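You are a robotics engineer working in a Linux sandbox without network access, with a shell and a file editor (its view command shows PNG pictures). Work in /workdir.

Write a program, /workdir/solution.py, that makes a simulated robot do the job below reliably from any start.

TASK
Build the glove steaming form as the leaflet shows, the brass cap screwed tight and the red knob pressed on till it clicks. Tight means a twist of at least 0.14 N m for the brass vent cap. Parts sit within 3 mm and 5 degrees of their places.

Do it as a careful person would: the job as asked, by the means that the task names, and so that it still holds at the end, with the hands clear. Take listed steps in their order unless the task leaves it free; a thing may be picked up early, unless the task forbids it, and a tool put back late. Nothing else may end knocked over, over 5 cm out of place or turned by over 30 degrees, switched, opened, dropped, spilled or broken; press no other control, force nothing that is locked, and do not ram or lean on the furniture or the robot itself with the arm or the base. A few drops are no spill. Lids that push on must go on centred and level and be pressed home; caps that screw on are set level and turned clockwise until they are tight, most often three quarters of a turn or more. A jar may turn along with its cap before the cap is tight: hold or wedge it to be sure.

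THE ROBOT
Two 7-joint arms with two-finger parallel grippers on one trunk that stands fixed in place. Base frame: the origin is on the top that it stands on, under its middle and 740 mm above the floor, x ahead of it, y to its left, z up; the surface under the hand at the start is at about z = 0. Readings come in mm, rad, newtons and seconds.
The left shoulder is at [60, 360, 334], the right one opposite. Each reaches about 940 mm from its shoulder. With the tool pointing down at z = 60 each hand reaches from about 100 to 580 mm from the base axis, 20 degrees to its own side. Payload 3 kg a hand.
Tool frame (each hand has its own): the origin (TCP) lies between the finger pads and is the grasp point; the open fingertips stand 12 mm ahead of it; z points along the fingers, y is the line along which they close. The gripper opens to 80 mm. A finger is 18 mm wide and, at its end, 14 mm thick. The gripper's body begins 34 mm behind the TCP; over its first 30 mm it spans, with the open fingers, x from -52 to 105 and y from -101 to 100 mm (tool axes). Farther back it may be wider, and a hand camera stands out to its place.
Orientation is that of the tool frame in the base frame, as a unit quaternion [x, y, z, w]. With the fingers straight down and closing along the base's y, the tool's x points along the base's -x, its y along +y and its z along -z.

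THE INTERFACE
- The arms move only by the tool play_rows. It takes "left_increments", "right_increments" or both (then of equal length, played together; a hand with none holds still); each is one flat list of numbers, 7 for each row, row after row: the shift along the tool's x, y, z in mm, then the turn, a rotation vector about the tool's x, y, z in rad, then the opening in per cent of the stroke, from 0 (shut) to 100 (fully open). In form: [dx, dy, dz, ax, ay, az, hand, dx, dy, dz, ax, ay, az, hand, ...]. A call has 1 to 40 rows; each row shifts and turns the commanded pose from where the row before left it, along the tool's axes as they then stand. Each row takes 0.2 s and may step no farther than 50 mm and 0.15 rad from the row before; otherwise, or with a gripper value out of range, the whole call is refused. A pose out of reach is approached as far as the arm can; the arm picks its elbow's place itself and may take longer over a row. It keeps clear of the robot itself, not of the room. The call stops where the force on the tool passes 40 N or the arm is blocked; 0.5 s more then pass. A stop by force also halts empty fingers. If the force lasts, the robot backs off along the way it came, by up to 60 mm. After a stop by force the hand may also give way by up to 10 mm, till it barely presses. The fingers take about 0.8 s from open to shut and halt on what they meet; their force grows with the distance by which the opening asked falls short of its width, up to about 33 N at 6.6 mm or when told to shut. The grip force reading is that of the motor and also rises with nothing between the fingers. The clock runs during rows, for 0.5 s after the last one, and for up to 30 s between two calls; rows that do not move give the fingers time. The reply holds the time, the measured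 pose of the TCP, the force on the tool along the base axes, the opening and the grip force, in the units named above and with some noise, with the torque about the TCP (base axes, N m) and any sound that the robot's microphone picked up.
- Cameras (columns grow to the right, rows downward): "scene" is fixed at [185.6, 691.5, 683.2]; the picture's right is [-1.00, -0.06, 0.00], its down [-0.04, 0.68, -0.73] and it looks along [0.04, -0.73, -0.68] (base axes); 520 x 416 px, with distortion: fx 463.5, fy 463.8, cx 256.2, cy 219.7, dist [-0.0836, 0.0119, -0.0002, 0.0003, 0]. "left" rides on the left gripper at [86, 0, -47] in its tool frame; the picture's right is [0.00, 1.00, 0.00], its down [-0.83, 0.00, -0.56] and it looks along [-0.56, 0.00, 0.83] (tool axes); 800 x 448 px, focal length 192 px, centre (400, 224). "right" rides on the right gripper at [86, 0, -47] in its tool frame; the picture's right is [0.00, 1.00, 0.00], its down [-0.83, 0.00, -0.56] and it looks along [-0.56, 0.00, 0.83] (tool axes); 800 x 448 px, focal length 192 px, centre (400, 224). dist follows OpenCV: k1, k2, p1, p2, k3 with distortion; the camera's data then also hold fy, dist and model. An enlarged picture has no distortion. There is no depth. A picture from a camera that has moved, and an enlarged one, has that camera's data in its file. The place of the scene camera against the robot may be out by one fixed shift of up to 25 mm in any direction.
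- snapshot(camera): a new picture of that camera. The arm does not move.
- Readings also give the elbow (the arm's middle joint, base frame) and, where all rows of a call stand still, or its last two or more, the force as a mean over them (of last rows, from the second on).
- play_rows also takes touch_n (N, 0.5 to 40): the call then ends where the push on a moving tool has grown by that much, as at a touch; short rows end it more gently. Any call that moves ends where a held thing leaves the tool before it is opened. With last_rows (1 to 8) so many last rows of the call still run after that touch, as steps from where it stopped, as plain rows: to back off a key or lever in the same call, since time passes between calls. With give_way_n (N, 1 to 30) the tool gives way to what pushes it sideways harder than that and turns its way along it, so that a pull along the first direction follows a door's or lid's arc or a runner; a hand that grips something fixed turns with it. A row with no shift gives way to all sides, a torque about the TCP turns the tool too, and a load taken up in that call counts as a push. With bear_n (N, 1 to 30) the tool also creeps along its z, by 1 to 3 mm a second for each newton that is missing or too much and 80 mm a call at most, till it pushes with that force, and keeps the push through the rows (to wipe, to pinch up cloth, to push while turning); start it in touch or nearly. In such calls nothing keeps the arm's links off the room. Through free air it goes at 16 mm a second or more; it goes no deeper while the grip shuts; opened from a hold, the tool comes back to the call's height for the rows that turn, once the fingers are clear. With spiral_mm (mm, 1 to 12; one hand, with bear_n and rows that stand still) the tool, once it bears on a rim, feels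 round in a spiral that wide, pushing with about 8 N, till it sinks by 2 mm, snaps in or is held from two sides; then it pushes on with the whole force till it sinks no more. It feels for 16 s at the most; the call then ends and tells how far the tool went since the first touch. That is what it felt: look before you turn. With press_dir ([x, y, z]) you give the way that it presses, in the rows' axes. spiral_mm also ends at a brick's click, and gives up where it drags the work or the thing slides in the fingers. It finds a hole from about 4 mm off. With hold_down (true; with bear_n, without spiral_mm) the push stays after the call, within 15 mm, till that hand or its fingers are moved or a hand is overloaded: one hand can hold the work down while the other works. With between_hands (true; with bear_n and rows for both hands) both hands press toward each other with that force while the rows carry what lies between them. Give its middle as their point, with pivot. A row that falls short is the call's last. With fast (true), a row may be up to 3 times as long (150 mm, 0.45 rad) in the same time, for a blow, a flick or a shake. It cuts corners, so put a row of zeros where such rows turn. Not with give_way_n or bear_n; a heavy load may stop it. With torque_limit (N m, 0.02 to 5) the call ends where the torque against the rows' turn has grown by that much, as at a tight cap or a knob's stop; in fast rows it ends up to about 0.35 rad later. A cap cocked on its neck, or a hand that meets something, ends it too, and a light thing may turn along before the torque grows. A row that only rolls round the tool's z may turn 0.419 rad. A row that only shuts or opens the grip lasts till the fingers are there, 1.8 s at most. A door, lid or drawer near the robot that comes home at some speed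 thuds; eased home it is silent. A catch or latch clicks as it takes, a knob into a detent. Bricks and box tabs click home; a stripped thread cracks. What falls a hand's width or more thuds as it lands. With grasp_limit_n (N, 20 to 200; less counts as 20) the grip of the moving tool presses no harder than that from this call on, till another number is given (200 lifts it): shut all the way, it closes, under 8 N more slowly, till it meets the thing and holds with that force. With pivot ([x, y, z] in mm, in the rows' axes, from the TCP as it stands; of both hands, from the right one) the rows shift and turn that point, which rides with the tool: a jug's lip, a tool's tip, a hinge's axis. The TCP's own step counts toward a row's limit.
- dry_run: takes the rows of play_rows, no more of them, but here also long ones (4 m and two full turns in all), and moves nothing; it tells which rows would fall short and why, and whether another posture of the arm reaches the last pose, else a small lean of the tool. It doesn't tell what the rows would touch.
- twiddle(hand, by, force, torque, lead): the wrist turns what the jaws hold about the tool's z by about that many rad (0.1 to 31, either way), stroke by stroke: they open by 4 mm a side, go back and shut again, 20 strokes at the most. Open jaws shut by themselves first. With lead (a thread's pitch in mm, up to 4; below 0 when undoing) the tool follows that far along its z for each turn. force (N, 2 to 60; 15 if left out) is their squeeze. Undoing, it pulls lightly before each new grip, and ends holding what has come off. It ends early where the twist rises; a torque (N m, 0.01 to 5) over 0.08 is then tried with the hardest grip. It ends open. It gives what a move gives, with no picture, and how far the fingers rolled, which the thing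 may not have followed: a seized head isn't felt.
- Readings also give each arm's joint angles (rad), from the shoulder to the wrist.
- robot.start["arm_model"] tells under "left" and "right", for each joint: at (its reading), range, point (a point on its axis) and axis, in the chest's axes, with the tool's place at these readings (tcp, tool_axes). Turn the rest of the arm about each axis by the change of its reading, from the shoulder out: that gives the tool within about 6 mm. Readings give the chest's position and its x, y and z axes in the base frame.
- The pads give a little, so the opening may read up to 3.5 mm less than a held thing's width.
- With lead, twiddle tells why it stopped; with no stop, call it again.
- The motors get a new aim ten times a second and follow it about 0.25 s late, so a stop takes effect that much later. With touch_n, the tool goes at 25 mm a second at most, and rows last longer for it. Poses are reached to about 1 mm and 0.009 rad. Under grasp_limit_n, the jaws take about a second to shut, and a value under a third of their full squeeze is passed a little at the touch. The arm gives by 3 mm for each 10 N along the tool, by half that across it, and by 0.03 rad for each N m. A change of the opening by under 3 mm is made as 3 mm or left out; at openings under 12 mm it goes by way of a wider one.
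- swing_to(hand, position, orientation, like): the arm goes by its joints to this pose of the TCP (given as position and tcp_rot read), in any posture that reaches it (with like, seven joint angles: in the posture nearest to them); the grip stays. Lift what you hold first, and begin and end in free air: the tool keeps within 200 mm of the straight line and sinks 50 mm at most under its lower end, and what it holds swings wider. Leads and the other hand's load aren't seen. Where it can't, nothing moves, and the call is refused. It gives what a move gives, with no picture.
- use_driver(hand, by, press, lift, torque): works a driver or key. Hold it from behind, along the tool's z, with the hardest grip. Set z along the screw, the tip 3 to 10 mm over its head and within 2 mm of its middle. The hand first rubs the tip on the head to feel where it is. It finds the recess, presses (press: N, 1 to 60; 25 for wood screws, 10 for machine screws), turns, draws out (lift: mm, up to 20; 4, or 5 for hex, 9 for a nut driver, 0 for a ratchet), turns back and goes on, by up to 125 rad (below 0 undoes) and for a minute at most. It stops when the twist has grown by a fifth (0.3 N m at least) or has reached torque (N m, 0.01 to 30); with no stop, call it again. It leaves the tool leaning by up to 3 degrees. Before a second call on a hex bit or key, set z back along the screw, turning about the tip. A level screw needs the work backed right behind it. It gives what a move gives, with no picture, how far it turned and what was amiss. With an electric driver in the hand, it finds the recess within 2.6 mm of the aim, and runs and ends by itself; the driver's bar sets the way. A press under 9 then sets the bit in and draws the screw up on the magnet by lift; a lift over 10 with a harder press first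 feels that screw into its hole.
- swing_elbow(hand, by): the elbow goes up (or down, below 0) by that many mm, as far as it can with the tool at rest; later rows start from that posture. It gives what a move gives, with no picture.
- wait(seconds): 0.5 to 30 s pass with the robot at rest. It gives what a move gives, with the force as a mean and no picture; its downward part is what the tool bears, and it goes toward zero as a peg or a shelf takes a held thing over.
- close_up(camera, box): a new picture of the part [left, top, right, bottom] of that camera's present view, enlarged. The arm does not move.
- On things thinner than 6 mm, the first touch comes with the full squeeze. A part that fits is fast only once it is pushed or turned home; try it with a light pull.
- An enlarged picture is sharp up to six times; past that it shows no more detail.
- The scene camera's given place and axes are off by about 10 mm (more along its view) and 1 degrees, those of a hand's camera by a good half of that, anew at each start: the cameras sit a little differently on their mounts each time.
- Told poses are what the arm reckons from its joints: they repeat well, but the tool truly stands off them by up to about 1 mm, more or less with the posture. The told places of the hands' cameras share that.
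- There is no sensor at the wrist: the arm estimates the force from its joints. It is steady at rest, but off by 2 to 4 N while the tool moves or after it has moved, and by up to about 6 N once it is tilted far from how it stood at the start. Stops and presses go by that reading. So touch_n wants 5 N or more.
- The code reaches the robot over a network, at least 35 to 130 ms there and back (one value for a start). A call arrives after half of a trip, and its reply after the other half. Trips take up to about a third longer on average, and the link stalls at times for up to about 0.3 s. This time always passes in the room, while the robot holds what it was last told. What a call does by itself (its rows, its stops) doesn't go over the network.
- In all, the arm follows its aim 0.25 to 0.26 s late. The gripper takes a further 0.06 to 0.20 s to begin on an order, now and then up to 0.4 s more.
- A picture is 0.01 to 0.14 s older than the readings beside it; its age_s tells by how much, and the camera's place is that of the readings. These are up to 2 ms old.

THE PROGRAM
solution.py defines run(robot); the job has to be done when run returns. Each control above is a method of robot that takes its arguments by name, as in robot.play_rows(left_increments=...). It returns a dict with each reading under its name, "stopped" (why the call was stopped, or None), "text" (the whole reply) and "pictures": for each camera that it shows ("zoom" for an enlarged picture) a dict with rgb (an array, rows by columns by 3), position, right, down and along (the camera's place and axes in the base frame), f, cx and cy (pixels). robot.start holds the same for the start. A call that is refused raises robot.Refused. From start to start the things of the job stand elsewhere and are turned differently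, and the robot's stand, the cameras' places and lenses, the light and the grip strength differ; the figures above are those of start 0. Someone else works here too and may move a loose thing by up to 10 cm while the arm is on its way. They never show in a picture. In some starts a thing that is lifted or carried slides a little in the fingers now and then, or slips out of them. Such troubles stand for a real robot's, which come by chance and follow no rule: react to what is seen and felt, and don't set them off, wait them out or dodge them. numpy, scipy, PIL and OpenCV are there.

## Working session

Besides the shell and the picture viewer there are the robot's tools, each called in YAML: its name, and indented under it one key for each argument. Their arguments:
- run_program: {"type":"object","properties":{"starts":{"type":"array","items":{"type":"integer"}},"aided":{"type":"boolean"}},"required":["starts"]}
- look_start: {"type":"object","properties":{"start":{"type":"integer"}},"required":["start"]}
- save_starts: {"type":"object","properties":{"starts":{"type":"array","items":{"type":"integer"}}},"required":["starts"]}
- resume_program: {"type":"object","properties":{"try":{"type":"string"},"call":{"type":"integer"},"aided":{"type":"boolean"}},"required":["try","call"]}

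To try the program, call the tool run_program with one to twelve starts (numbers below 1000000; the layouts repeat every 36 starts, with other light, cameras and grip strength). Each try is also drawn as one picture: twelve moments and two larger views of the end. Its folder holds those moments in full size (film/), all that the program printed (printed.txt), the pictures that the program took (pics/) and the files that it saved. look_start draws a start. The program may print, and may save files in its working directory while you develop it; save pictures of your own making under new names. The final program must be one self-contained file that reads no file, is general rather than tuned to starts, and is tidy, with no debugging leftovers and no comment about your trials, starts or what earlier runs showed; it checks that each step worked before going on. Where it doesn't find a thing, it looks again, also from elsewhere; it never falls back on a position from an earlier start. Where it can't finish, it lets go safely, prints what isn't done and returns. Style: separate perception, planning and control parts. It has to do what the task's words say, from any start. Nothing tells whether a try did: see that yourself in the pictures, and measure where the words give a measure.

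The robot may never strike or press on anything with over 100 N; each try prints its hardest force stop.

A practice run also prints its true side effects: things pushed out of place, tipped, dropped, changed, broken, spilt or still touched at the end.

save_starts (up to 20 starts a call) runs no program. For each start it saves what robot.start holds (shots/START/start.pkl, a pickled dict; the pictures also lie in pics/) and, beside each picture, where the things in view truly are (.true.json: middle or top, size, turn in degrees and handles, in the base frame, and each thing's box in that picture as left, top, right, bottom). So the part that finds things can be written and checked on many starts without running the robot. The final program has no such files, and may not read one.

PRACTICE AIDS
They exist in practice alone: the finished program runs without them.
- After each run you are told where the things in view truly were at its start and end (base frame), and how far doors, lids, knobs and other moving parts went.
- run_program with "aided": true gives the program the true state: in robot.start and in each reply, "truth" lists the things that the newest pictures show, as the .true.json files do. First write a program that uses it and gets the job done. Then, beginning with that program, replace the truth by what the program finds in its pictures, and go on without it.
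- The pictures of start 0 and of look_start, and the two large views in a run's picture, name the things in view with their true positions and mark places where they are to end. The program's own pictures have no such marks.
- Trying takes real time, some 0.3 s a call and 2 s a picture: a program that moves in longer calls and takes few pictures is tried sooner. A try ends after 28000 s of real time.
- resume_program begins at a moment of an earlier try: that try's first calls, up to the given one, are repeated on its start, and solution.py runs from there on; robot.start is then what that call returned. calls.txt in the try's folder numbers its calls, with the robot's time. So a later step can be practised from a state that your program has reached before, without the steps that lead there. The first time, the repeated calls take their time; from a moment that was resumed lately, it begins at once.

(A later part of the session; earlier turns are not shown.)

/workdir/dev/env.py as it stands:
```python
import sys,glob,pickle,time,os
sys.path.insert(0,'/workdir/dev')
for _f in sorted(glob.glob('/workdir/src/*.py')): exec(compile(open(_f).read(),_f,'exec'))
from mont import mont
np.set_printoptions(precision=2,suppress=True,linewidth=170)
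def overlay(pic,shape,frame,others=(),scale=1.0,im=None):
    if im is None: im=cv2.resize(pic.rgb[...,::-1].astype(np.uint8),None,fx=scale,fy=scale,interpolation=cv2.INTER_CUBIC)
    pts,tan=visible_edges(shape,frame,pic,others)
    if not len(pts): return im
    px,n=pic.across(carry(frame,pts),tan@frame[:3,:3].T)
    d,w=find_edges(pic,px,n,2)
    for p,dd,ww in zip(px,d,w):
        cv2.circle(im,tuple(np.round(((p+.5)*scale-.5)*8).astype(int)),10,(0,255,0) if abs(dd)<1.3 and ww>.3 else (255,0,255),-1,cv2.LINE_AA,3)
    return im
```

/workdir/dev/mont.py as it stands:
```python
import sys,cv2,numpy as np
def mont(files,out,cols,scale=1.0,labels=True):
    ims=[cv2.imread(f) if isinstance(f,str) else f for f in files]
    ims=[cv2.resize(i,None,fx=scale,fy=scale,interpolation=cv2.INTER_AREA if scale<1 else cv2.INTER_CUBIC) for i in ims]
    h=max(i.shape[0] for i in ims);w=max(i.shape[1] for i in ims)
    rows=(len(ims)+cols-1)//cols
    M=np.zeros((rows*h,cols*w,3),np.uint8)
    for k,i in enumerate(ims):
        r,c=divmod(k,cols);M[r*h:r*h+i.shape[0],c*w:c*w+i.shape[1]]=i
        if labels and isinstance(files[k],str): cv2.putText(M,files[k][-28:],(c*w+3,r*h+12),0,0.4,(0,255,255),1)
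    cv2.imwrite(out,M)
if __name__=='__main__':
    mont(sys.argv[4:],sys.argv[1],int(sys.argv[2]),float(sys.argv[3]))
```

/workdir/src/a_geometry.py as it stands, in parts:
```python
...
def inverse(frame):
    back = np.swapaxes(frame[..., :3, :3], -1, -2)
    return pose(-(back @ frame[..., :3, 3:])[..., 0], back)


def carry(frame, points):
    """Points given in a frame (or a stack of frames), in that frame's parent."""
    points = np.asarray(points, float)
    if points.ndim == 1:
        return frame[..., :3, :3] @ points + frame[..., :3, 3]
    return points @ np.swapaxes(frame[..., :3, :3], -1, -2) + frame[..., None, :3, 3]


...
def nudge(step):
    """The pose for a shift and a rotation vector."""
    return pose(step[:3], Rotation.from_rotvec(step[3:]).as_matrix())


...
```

View /workdir/dev/m.png

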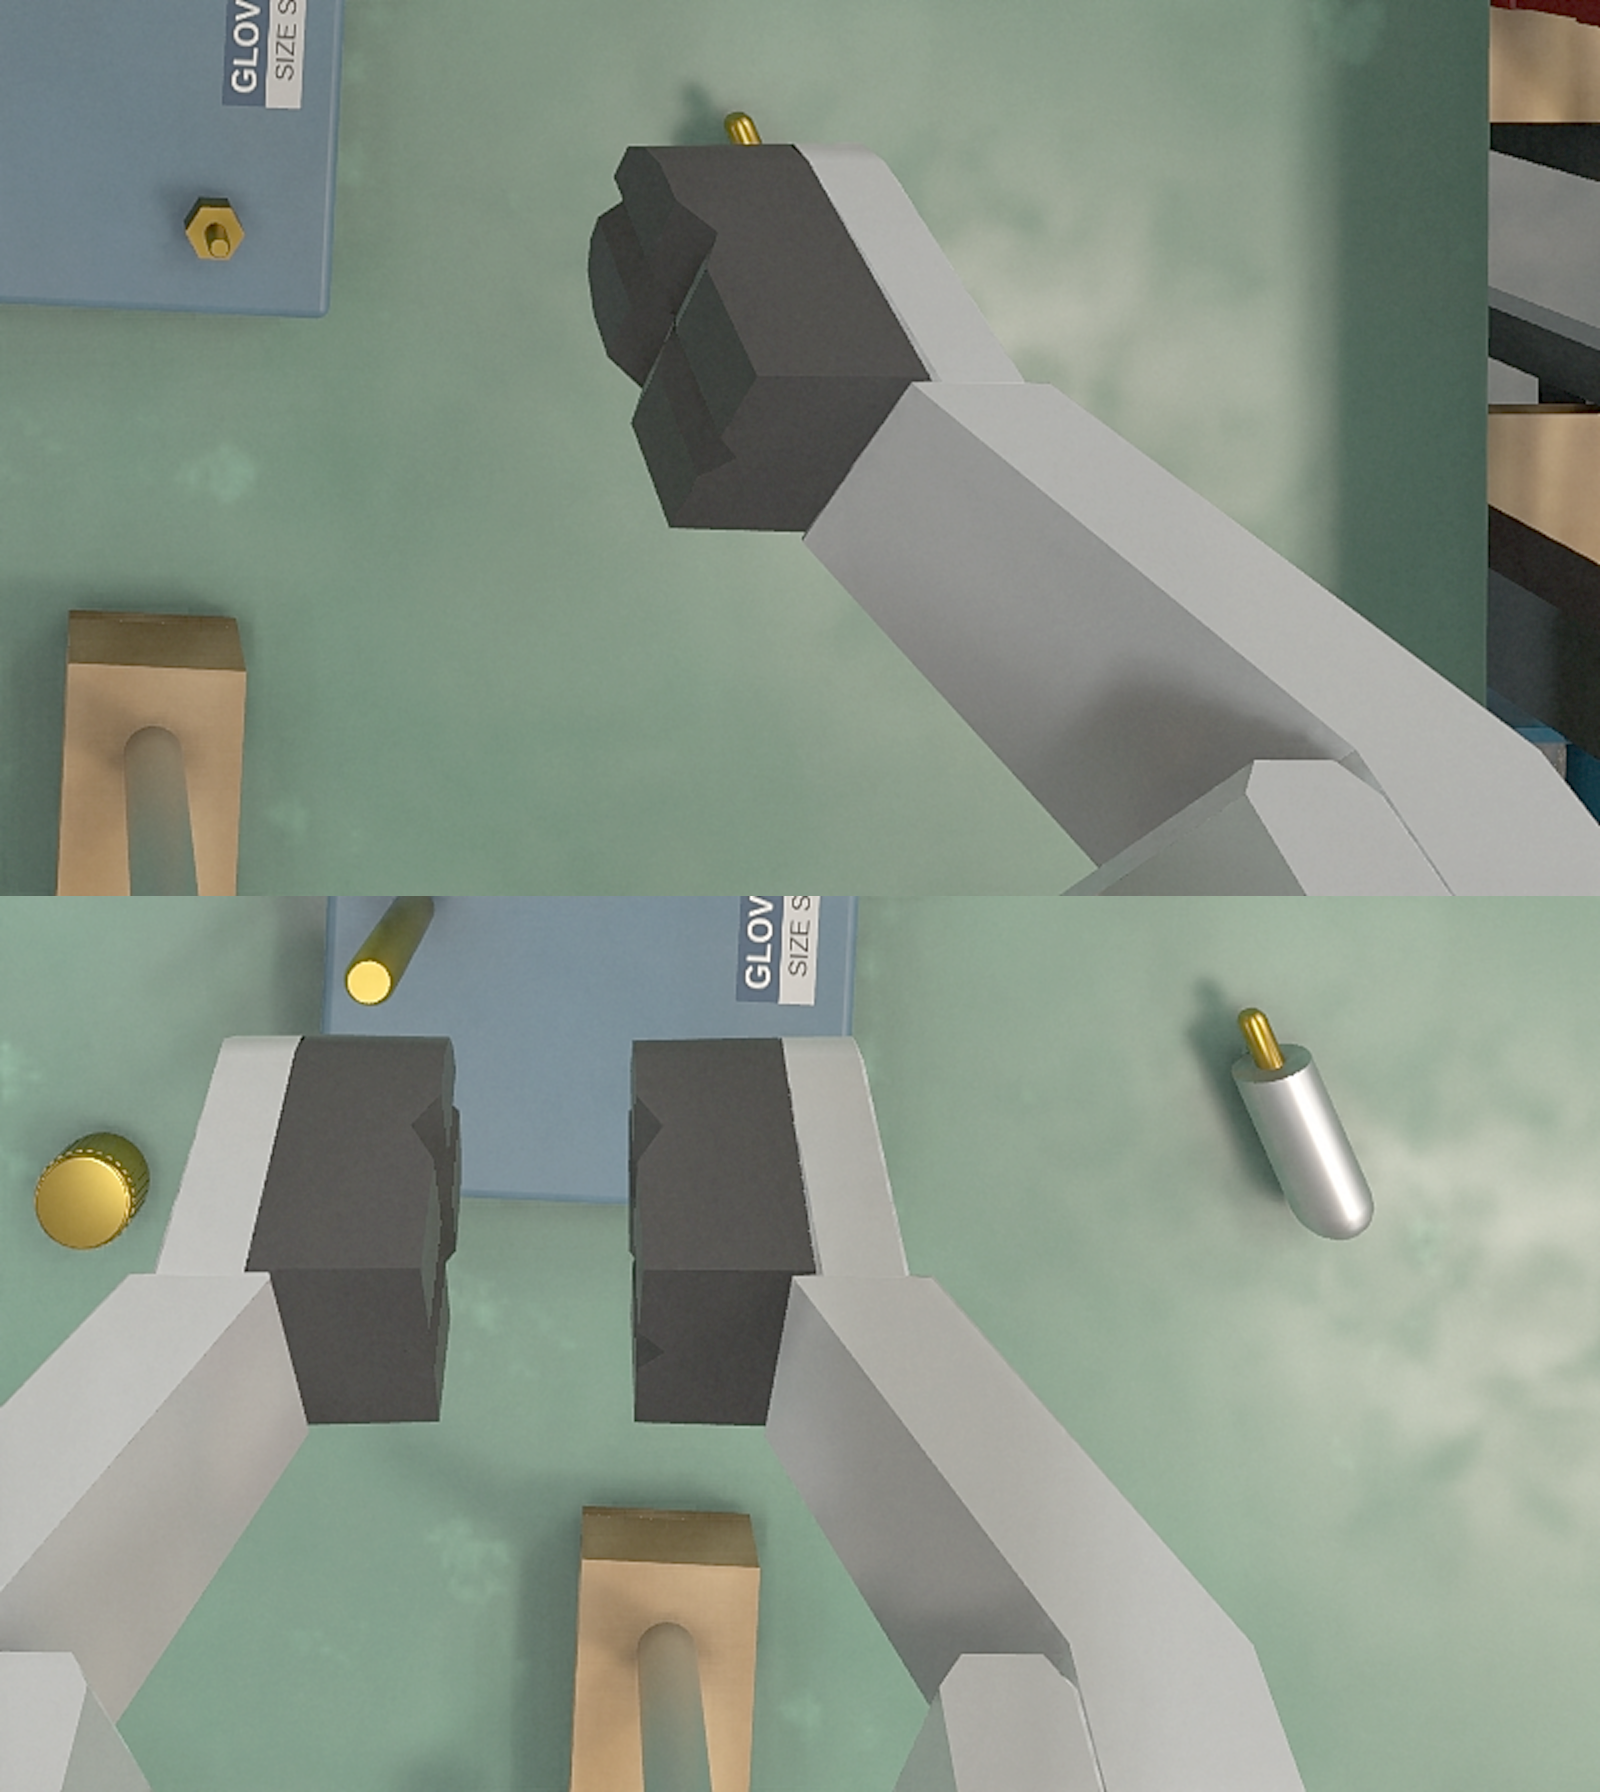

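```bash
cd /workdir; cat > dev/t_fing.py <<'E'
exec(open('/workdir/dev/env.py').read())
from scipy.optimize import least_squares
log,_=pickle.load(open('runs/010_start16/log.pkl','rb'))
O=[(1,1,dict(A=(757,376),B=(931,378),C=(669,526),D=(805,531),G=(913,382),E=(1025,381),F=(1050,385),H=(1541,750),I=(1354,750),Tp=(793,145),Ti=(628,147),K=(1254,760),Tb=(866,146))),
(5,1,dict(A=(638,374),B=(816,377),C=(635,524),D=(766,528),G=(793,380),E=(909,378),F=(932,382),H=(1255,748),I=(1070,747),Tp=(781,142),Tb=(853,142),Ti=(633,145),K=(961,758))),
(5,-1,dict(A=(421,373),B=(245,374),C=(439,524),D=(308,527),G=(270,378),E=(156,377),F=(131,378),Tp=(300,141),Tb=(228,141),Ti=(447,141)))]
V=dict(A=(9,0,-6),B=(9,10,-6),C=(-9,0,-6),D=(-9,9,-6),G=(9,9,-6),E=(9,14,-6),F=(9,15,-6),H=(10,26,-24),I=(10,19,-24),Tp=(7,10,12),Ti=(7,0,12),K=(10,15,-24),Tb=(7,14,12))
names=list(V)
def res(x):
    M=MOUNT@nudge(x[:6]);P=dict(zip(names,x[6:].reshape(-1,3)));r=[]
    for i,s,d in O:
        z=log[i]['pic'];w=log[i]['width']
        for k,uv in d.items():
            c=carry(inverse(M),(P[k]+[0,w/2,0])*[1,s,1]);r+=list(c[:2]/c[2]*z['f']+[z['cx'],z['cy']]-(np.array(uv)+.5)/2)
    r+=[30*(P['A'][0]+P['C'][0]),30*(P['A'][2]-P['C'][2]),30*(P['Ti'][2]-12),3*(P['A'][0]-P['B'][0]),3*(P['A'][2]-P['B'][2]),3*(P['D'][0]-P['C'][0]),3*(P['D'][2]-P['C'][2])]
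    r+=list(0.3*(x[6:]-np.array(list(V.values())).ravel()))
    return np.array(r)
s=least_squares(res,np.r_[np.zeros(6),np.array(list(V.values())).ravel()])
print(s.x[:3],np.degrees(s.x[3:6]),np.abs(s.fun[:72]).max())
for k,p in zip(names,s.x[6:].reshape(-1,3)): print(k,p)
z=log[1]['pic'];M=MOUNT@nudge(s.x[:6])
for i,(u,v) in ((1,(1098,866)),(5,(926,804)),(1,(803,539))):
  z=log[i]['pic'];d=M[:3,:3]@[((u+.5)/2-z['cx'])/z['f'],((v+.5)/2-z['cy'])/z['f'],1]
  for x in(-9,-10,-10.5): print(i,M[:3,3]+d*(x-M[0,3])/d[0]-[0,log[i]['width']/2,0])
E
python3 dev/t_fing.py
```

```text
[2.75 4.87 9.95] [-0.86  0.12 -0.28] 1.2113410996027483
A [ 8.76 -0.1  -5.68]
B [ 8.6   9.42 -5.68]
C [-8.76  0.07 -5.67]
D [-8.67  8.19 -5.93]
G [ 8.96  8.04 -6.08]
E [ 8.71 14.29 -5.86]
F [ 8.73 15.53 -6.03]
H [ 10.21  25.41 -22.47]
I [ 10.    17.62 -22.41]
Tp [ 7.6   9.58 10.16]
Ti [ 5.    0.26 12.  ]
K [ 10.34  12.81 -22.88]
Tb [ 7.76 14.19 10.03]
1 [ -9.    16.08 -21.72]
1 [-10.    16.71 -21.49]
1 [-10.5   17.02 -21.37]
5 [ -9.    15.19 -19.27]
5 [-10.   15.4 -19. ]
5 [-10.5   15.51 -18.87]
1 [-9.    8.09 -6.27]
1 [-10.     8.62  -5.85]
1 [-10.5    8.89  -5.64]
```

```bash
cd /workdir; ls; ls src dev runs
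```

```text
dev
pics
runs
shots
solution.py
src
start0
dev:
__pycache__
env.py
l1.png
l2.png
last.sh
lay.py
lib.py
m.png
m2.png
mont.py
t_fing.py
t_kin.py
tri.py

runs:
003_start2
004_start2
005_start2
006_start2
007_start2
008_start2
009_start10
009_start12
009_start7
010_start16
010_start52
010_start8

src:
a_geometry.py
b_shapes.py
d_vision.py
f_kinematics.py
```

```bash
cd /workdir; cat src/a_geometry.py src/b_shapes.py src/d_vision.py
```

```text
import cv2
import numpy as np
from scipy.spatial.transform import Rotation

# =============================================================================
# Geometry (mm and rad; a pose is a 4 x 4 matrix)
# =============================================================================

X, Y, Z = np.eye(3)
DOWN = np.diag([-1.0, 1.0, -1.0])       # fingers down, camera looking along the base's x
HANDS = ("left", "right")


def unit(v):
    v = np.asarray(v, float)
    return v / np.maximum(np.linalg.norm(v, axis=-1, keepdims=True), 1e-12)


def turn(axis, angle):
    """Rotation matrices about one axis, for one angle or an array of them."""
    k = np.cross(np.eye(3), axis)
    angle = np.asarray(angle, float)[..., None, None]
    return np.eye(3) + np.sin(angle) * k + (1 - np.cos(angle)) * (k @ k)


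def pose(place=(0, 0, 0), rotation=np.eye(3)):
    place, rotation = np.asarray(place, float), np.asarray(rotation, float)
    out = np.zeros(np.broadcast_shapes(place.shape[:-1], rotation.shape[:-2]) + (4, 4))
    out[..., :3, :3], out[..., :3, 3], out[..., 3, 3] = rotation, place, 1.0
    return out


def inverse(frame):
    back = np.swapaxes(frame[..., :3, :3], -1, -2)
    return pose(-(back @ frame[..., :3, 3:])[..., 0], back)


def carry(frame, points):
    """Points given in a frame (or a stack of frames), in that frame's parent."""
    points = np.asarray(points, float)
    if points.ndim == 1:
        return frame[..., :3, :3] @ points + frame[..., :3, 3]
    return points @ np.swapaxes(frame[..., :3, :3], -1, -2) + frame[..., None, :3, 3]


def shifted(frame, by):
    out = np.array(frame)
    out[..., :3, 3] += by
    return out


def nudge(step):
    """The pose for a shift and a rotation vector."""
    return pose(step[:3], Rotation.from_rotvec(step[3:]).as_matrix())


def difference(frame, other):
    """Shift and rotation vector from one pose to another, in the first one's axes."""
    rel = inverse(frame) @ other
    return np.r_[rel[:3, 3], Rotation.from_matrix(rel[:3, :3]).as_rotvec()]


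def between(first, last, shares):
    step = difference(first, last)
    return np.array([first @ nudge(step * share) for share in shares])


def angle_between(a, b):
    return np.arccos(np.clip(np.sum(unit(a) * unit(b), -1), -1, 1))


def wrap(angle):
    return (angle + np.pi) % (2 * np.pi) - np.pi


def heading(frame):
    return np.arctan2(frame[..., 1, 0], frame[..., 0, 0])


def grid(*axes):
    """Every combination of the values, one row for each."""
    return np.stack(np.meshgrid(*axes, indexing="ij"), -1).reshape(-1, len(axes)).astype(float)


# =============================================================================
# Shapes: solids (for clearance and hiding) and edges (for seeing)
# =============================================================================


def solid(centre, size, corner=0.0, edge=0.0, rotation=np.eye(3)):
    """A box whose upright corners and whose top and bottom edges may be rounded."""
    return [(pose(centre, rotation), np.array(size) / 2, corner, edge)]


def rod(x, y, low, high, diameter, edge=0.0):
    return solid((x, y, (low + high) / 2), (diameter, diameter, high - low), diameter / 2, edge)


def placed(frame, solids):
    return [(frame @ f, *rest) for f, *rest in solids]


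def distance(solids, points, reach=np.inf):
    """Signed distance from each point to the nearest solid, where that is less than reach."""
    flat = points.reshape(-1, 3)
    out = np.full(len(flat), reach, float)
    if not len(flat):
        return out.reshape(points.shape[:-1])
    columns = np.ascontiguousarray(flat.T)
    low, high = columns.min(1), columns.max(1)
    for frame, half, corner, edge in solids:
        centre, extent = frame[:3, 3], np.abs(frame[:3, :3]) @ half + reach
        if np.any(centre - extent > high) or np.any(centre + extent < low):
            continue
        near = np.flatnonzero(np.abs(columns[2] - centre[2]) < extent[2])
        for axis in (1, 0):
            near = near[np.abs(columns[axis, near] - centre[axis]) < extent[axis]]
        local = np.abs((flat[near] - centre) @ frame[:3, :3]) - half
        level = _outside(local[:, 0] + corner, local[:, 1] + corner) - corner
        out[near] = np.minimum(out[near], _outside(level + edge, local[:, 2] + edge) - edge)
    return out.reshape(points.shape[:-1])


def _outside(a, b):
    return np.hypot(np.maximum(a, 0), np.maximum(b, 0)) + np.minimum(np.maximum(a, b), 0)


# An edge is a set of rows: point, tangent and the radius by which the edge is rounded.

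def line(start, end, count, radius=0.0):
    start, end = np.array(start, float), np.array(end, float)
    shares = (np.arange(count)[:, None] + 0.5) / count
    return np.c_[start + (end - start) * shares, np.tile(np.r_[unit(end - start), radius], (count, 1))]


def loop(corners, count, radius=0.0):
    return np.vstack([line(a, b, count, radius) for a, b in zip(corners, np.roll(corners, -1, 0))])


def rectangle(x0, x1, y0, y1, z, count, radius=0.0):
    return loop([(x0, y0, z), (x1, y0, z), (x1, y1, z), (x0, y1, z)], count, radius)


def oval(x, y, z, length, width, count, radius=0.0, power=2.0):
    angles = (np.arange(count) + 0.5) * 2 * np.pi / count

    def at(a):
        span = (np.abs(np.cos(a)) ** power + np.abs(np.sin(a)) ** power) ** (-1 / power)
        return np.c_[x + span * np.cos(a) * length / 2, y + span * np.sin(a) * width / 2, np.full(count, z)]

    return np.c_[at(angles), unit(at(angles + 0.01) - at(angles - 0.01)), np.full(count, radius)]


def ring(x, y, z, diameter, count, radius=0.0):
    return oval(x, y, z, diameter - 2 * radius, diameter - 2 * radius, count, radius)


def ball(centre, diameter, count):
    k = np.arange(count) + 0.5
    height, angle = k / count, k * 2.39996
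    level = np.sqrt(1 - height ** 2)
    return np.c_[np.tile(centre, (count, 1)), level * np.cos(angle), level * np.sin(angle), height,
                 np.full(count, diameter / 2)]


class Shape:
    """The solids and edges of a thing, in its own frame."""

    def __init__(self, solids, edges):
        self.solids, self.edges = solids, np.vstack(edges)

    def at(self, frame):
        edges = np.c_[carry(frame, self.edges[:, :3]), self.edges[:, 3:6] @ frame[:3, :3].T, self.edges[:, 6]]
        return Shape(placed(frame, self.solids), [edges])

    def __add__(self, other):
        return Shape(self.solids + other.solids, [self.edges, other.edges])

    def rims(self, eye):
        """Each edge as the eye sees it: two sides of a rounded one."""
        rounded = np.flatnonzero(self.edges[:, 6] > 0)
        edges = self.edges[np.r_[:len(self.edges), rounded]]
        sides = np.r_[np.ones(len(self.edges)), -np.ones(len(rounded))][:, None]
        centres, tangents, radii = edges[:, :3], edges[:, 3:6], edges[:, 6:]
        sight = eye - centres
        across = sight - tangents * np.sum(sight * tangents, 1, keepdims=True)
        lean = np.minimum(radii / np.linalg.norm(across, axis=1, keepdims=True), 0.9)
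        normals = sides * unit(np.cross(tangents, sight)) * np.sqrt(1 - lean ** 2) + unit(across) * lean
        return centres + radii * normals, tangents

    def in_sight(self, points, eye, others=()):
        """Which points are hidden neither by the shape itself nor by the other solids."""
        steps = np.r_[0.0, 0.8, 1.6, 3, 5, 8:50:4, 52:130:7]
        rays = points[:, None] + unit(eye - points)[:, None] * steps[:, None]
        inside = steps < np.linalg.norm(eye - points, axis=1, keepdims=True) - 25
        seen = np.all((distance(self.solids, rays, 1.0) > -0.25) | ~inside, 1)
        return seen & np.all((distance(others, rays, 2.0) > 1.0) | ~inside, 1)


# =============================================================================
# Perception: pictures, and fitting shapes to them
# =============================================================================

_PITCH = turn(Y, -np.arcsin(0.5624))
MOUNT = pose((85.6, 0.0, -47.4), _PITCH @ turn(Z, np.pi / 2))      # the hand camera's told place on the tool
FOCAL, WIDTH, HEIGHT = 192.2, 800, 448


class Picture:
    """One picture of a hand camera, with the pose of the tool and of the camera."""

    def __init__(self, shot, mount):
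        axes = Rotation.from_matrix(np.c_[shot["right"], shot["down"], shot["along"]]).as_matrix()
        self.tool = pose(shot["position"], axes) @ inverse(MOUNT)
        self.frame = self.tool @ mount
        self.focal, self.centre = shot["f"], np.array([shot["cx"], shot["cy"]]) - 0.5
        self.rgb = shot["rgb"].astype(np.float32)
        self.size = np.array(self.rgb.shape[1::-1])
        self.tones = cv2.GaussianBlur(np.sqrt(self.rgb + 8) * 16, (0, 0), 0.7)
        self._slopes = {}

    @property
    def eye(self):
        return self.frame[:3, 3]

    def project(self, points):
        local = (points - self.eye) @ self.frame[:3, :3]
        return local[..., :2] / np.maximum(local[..., 2:], 1.0) * self.focal + self.centre

    def across(self, points, tangents):
        """Where edge points show, and the direction across the edge there."""
        pixels = self.project(points)
        along = unit(self.project(points + 0.2 * tangents) - pixels)
        return pixels, along[..., ::-1] * (-1, 1)

    def shows(self, pixels, border=3):
        return np.all((pixels > border) & (pixels < self.size - 1 - border), -1)

    def scale(self, point):
        """Pixels for each mm at a point."""
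        return self.focal / max((point - self.eye) @ self.frame[:3, 2], 1.0)

    def on_level(self, pixels, height):
        """The points at a height that show at these pixels."""
        flat = (np.asarray(pixels, float) - self.centre) / self.focal
        rays = np.concatenate([flat, np.ones_like(flat[..., :1])], -1) @ self.frame[:3, :3].T
        return self.eye + rays * (height - self.eye[2]) / np.minimum(rays[..., 2:], -1e-3)

    def slopes(self, blur):
        """For each pixel, the direction of the edge there as a doubled angle, and as long as the edge is clear."""
        if blur not in self._slopes:
            gx, gy = (cv2.Sobel(self.tones, -1, *order, scale=1 / 8) for order in ((1, 0), (0, 1)))
            field = np.dstack([(gx * gx - gy * gy).sum(2), (2 * gx * gy).sum(2)])
            field = cv2.GaussianBlur(field, (0, 0), 1.0)
            field /= np.linalg.norm(field, axis=2, keepdims=True) + 12.0
            self._slopes[blur] = cv2.GaussianBlur(field, (0, 0), blur) * np.sqrt(1 + (blur / 1.6) ** 2)
        return self._slopes[blur]


def sample(image, pixels):
    """An image's values at sub-pixel places."""
    flat = np.ascontiguousarray(pixels, np.float32).reshape(-1, 2)
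    padded = np.resize(flat, (-(-max(len(flat), 1) // 1024) * 1024, 2)).reshape(-1, 1024, 2)
    values = cv2.remap(image, padded, None, cv2.INTER_LINEAR, borderMode=cv2.BORDER_CONSTANT)
    return values.reshape(padded.shape[0] * 1024, -1)[:len(flat)].reshape(pixels.shape[:-1] + image.shape[2:])


def visible_edges(shape, frame, picture, others=()):
    """Points and tangents of the edges that a picture should show, in the shape's frame."""
    back = inverse(frame)
    eye = carry(back, picture.eye)
    points, tangents = shape.rims(eye)
    keep = picture.shows(picture.project(carry(frame, points))) & (angle_between(tangents, eye - points) % np.pi > 0.1)
    keep[keep] = shape.in_sight(points[keep], eye, placed(back, others))
    return points[keep], tangents[keep]


def find_edges(picture, pixels, normals, reach):
    """Across each expected edge: how far off the nearest clear edge lies (pixels), and how clear it is (0 to 1)."""
    offsets = np.arange(-np.ceil(reach) - 2, np.ceil(reach) + 2.1, 0.5)
    along = normals[:, ::-1] * (1, -1)
    spots = (pixels[:, None, None] + offsets[:, None, None] * normals[:, None, None]
             + np.arange(-2, 3)[:, None] * along[:, None, None])
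    profile = sample(picture.tones, np.clip(spots, 0, picture.size - 1)).mean(2)
    slope = np.linalg.norm(profile[:, 2:] - profile[:, :-2], axis=2)
    left, middle, right = slope[:, :-2], slope[:, 1:-1], slope[:, 2:]
    clarity = middle ** 2 / (middle ** 2 + 3.0 ** 2)
    merit = ((middle >= left) & (middle > right)) * clarity * middle ** 0.3 * np.exp(-(offsets[2:-2] / reach) ** 2)
    rows, best = np.arange(len(pixels)), merit.argmax(1)
    a, b, c = left[rows, best], middle[rows, best], right[rows, best]
    found = offsets[2:-2][best] + np.clip(0.25 * (a - c) / np.minimum(a - 2 * b + c, -1e-6), -0.3, 0.3)
    field = sample(picture.slopes(0.3), pixels + found[:, None] * normals)
    aligned = np.sum(unit(field) * doubled(normals), 1) > 0.5
    return found, clarity[rows, best] * aligned * (merit[rows, best] > 0)


def doubled(normals):
    return np.stack([normals[..., 0] ** 2 - normals[..., 1] ** 2, 2 * normals[..., 0] * normals[..., 1]], -1)


def edge_scores(shape, frame, shifts, picture, blur, others=()):
    """How well the shape's edges lie on those of the picture, for each of many poses near a frame."""
    points, tangents = visible_edges(shape, frame, picture, others)
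    if len(points) < 8:
        return np.zeros(len(shifts))
    every = max(1, len(points) // 90)
    points, tangents = points[::every], tangents[::every]
    _, normals = picture.across(carry(frame, points), tangents @ frame[:3, :3].T)
    field = sample(picture.slopes(blur), picture.project(carry(shifts, points)))
    return np.sum(field * doubled(normals), -1).mean(1)


class Fit:
    """A pose found in pictures, and the share of the expected edges that were really there."""

    def __init__(self, frame, share=0.0, count=0, error=0.0):
        self.frame, self.share, self.count, self.error = frame, share, count, error


def fit(shape, frame, pictures, spread, reach=(8, 5, 3, 2, 2), others=(), prior=None):
    """Move a shape till its edges lie on those in the pictures.

    spread tells how far it may be from the prior pose: three shifts and three turns in its own axes."""
    prior = frame if prior is None else prior
    spread = np.maximum(spread, 1e-6)
    nudges = np.array([nudge(step) for step in np.diag([0.02] * 3 + [2e-4] * 3)])
    result = Fit(frame)
    for pixels_off in reach:
        rows, misses, weights = [], [], []
        for picture in pictures:
            points, tangents = visible_edges(shape, frame, picture, others)
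            pixels, normals = picture.across(carry(frame, points), tangents @ frame[:3, :3].T)
            moved = picture.project(carry(frame @ nudges, points)) - pixels
            rows.append(np.sum(moved * normals, -1).T / ([0.02] * 3 + [2e-4] * 3))
            for kept, new in zip((misses, weights), find_edges(picture, pixels, normals, pixels_off)):
                kept.append(new)
        rows, misses, weights = np.vstack(rows), np.concatenate(misses), np.concatenate(weights)
        if len(misses) < 8:
            return Fit(frame)
        step, drift = np.zeros(6), difference(prior, frame)
        for width in np.geomspace(pixels_off, max(0.6, pixels_off / 4), 5):
            trust = weights / (1 + ((misses - rows @ step) / width) ** 2) ** 2
            step = np.linalg.solve((rows.T * trust) @ rows + np.diag(spread ** -2.0),
                                   (rows.T * trust) @ misses - drift / spread ** 2)
        frame, left = frame @ nudge(step), np.abs(misses - rows @ step)
        good = (left < 1.3) & (weights > 0.3)
        result = Fit(frame, good.mean(), good.sum(), np.sqrt(np.mean(left[good] ** 2)) if good.any() else 0.0)
    return result
```

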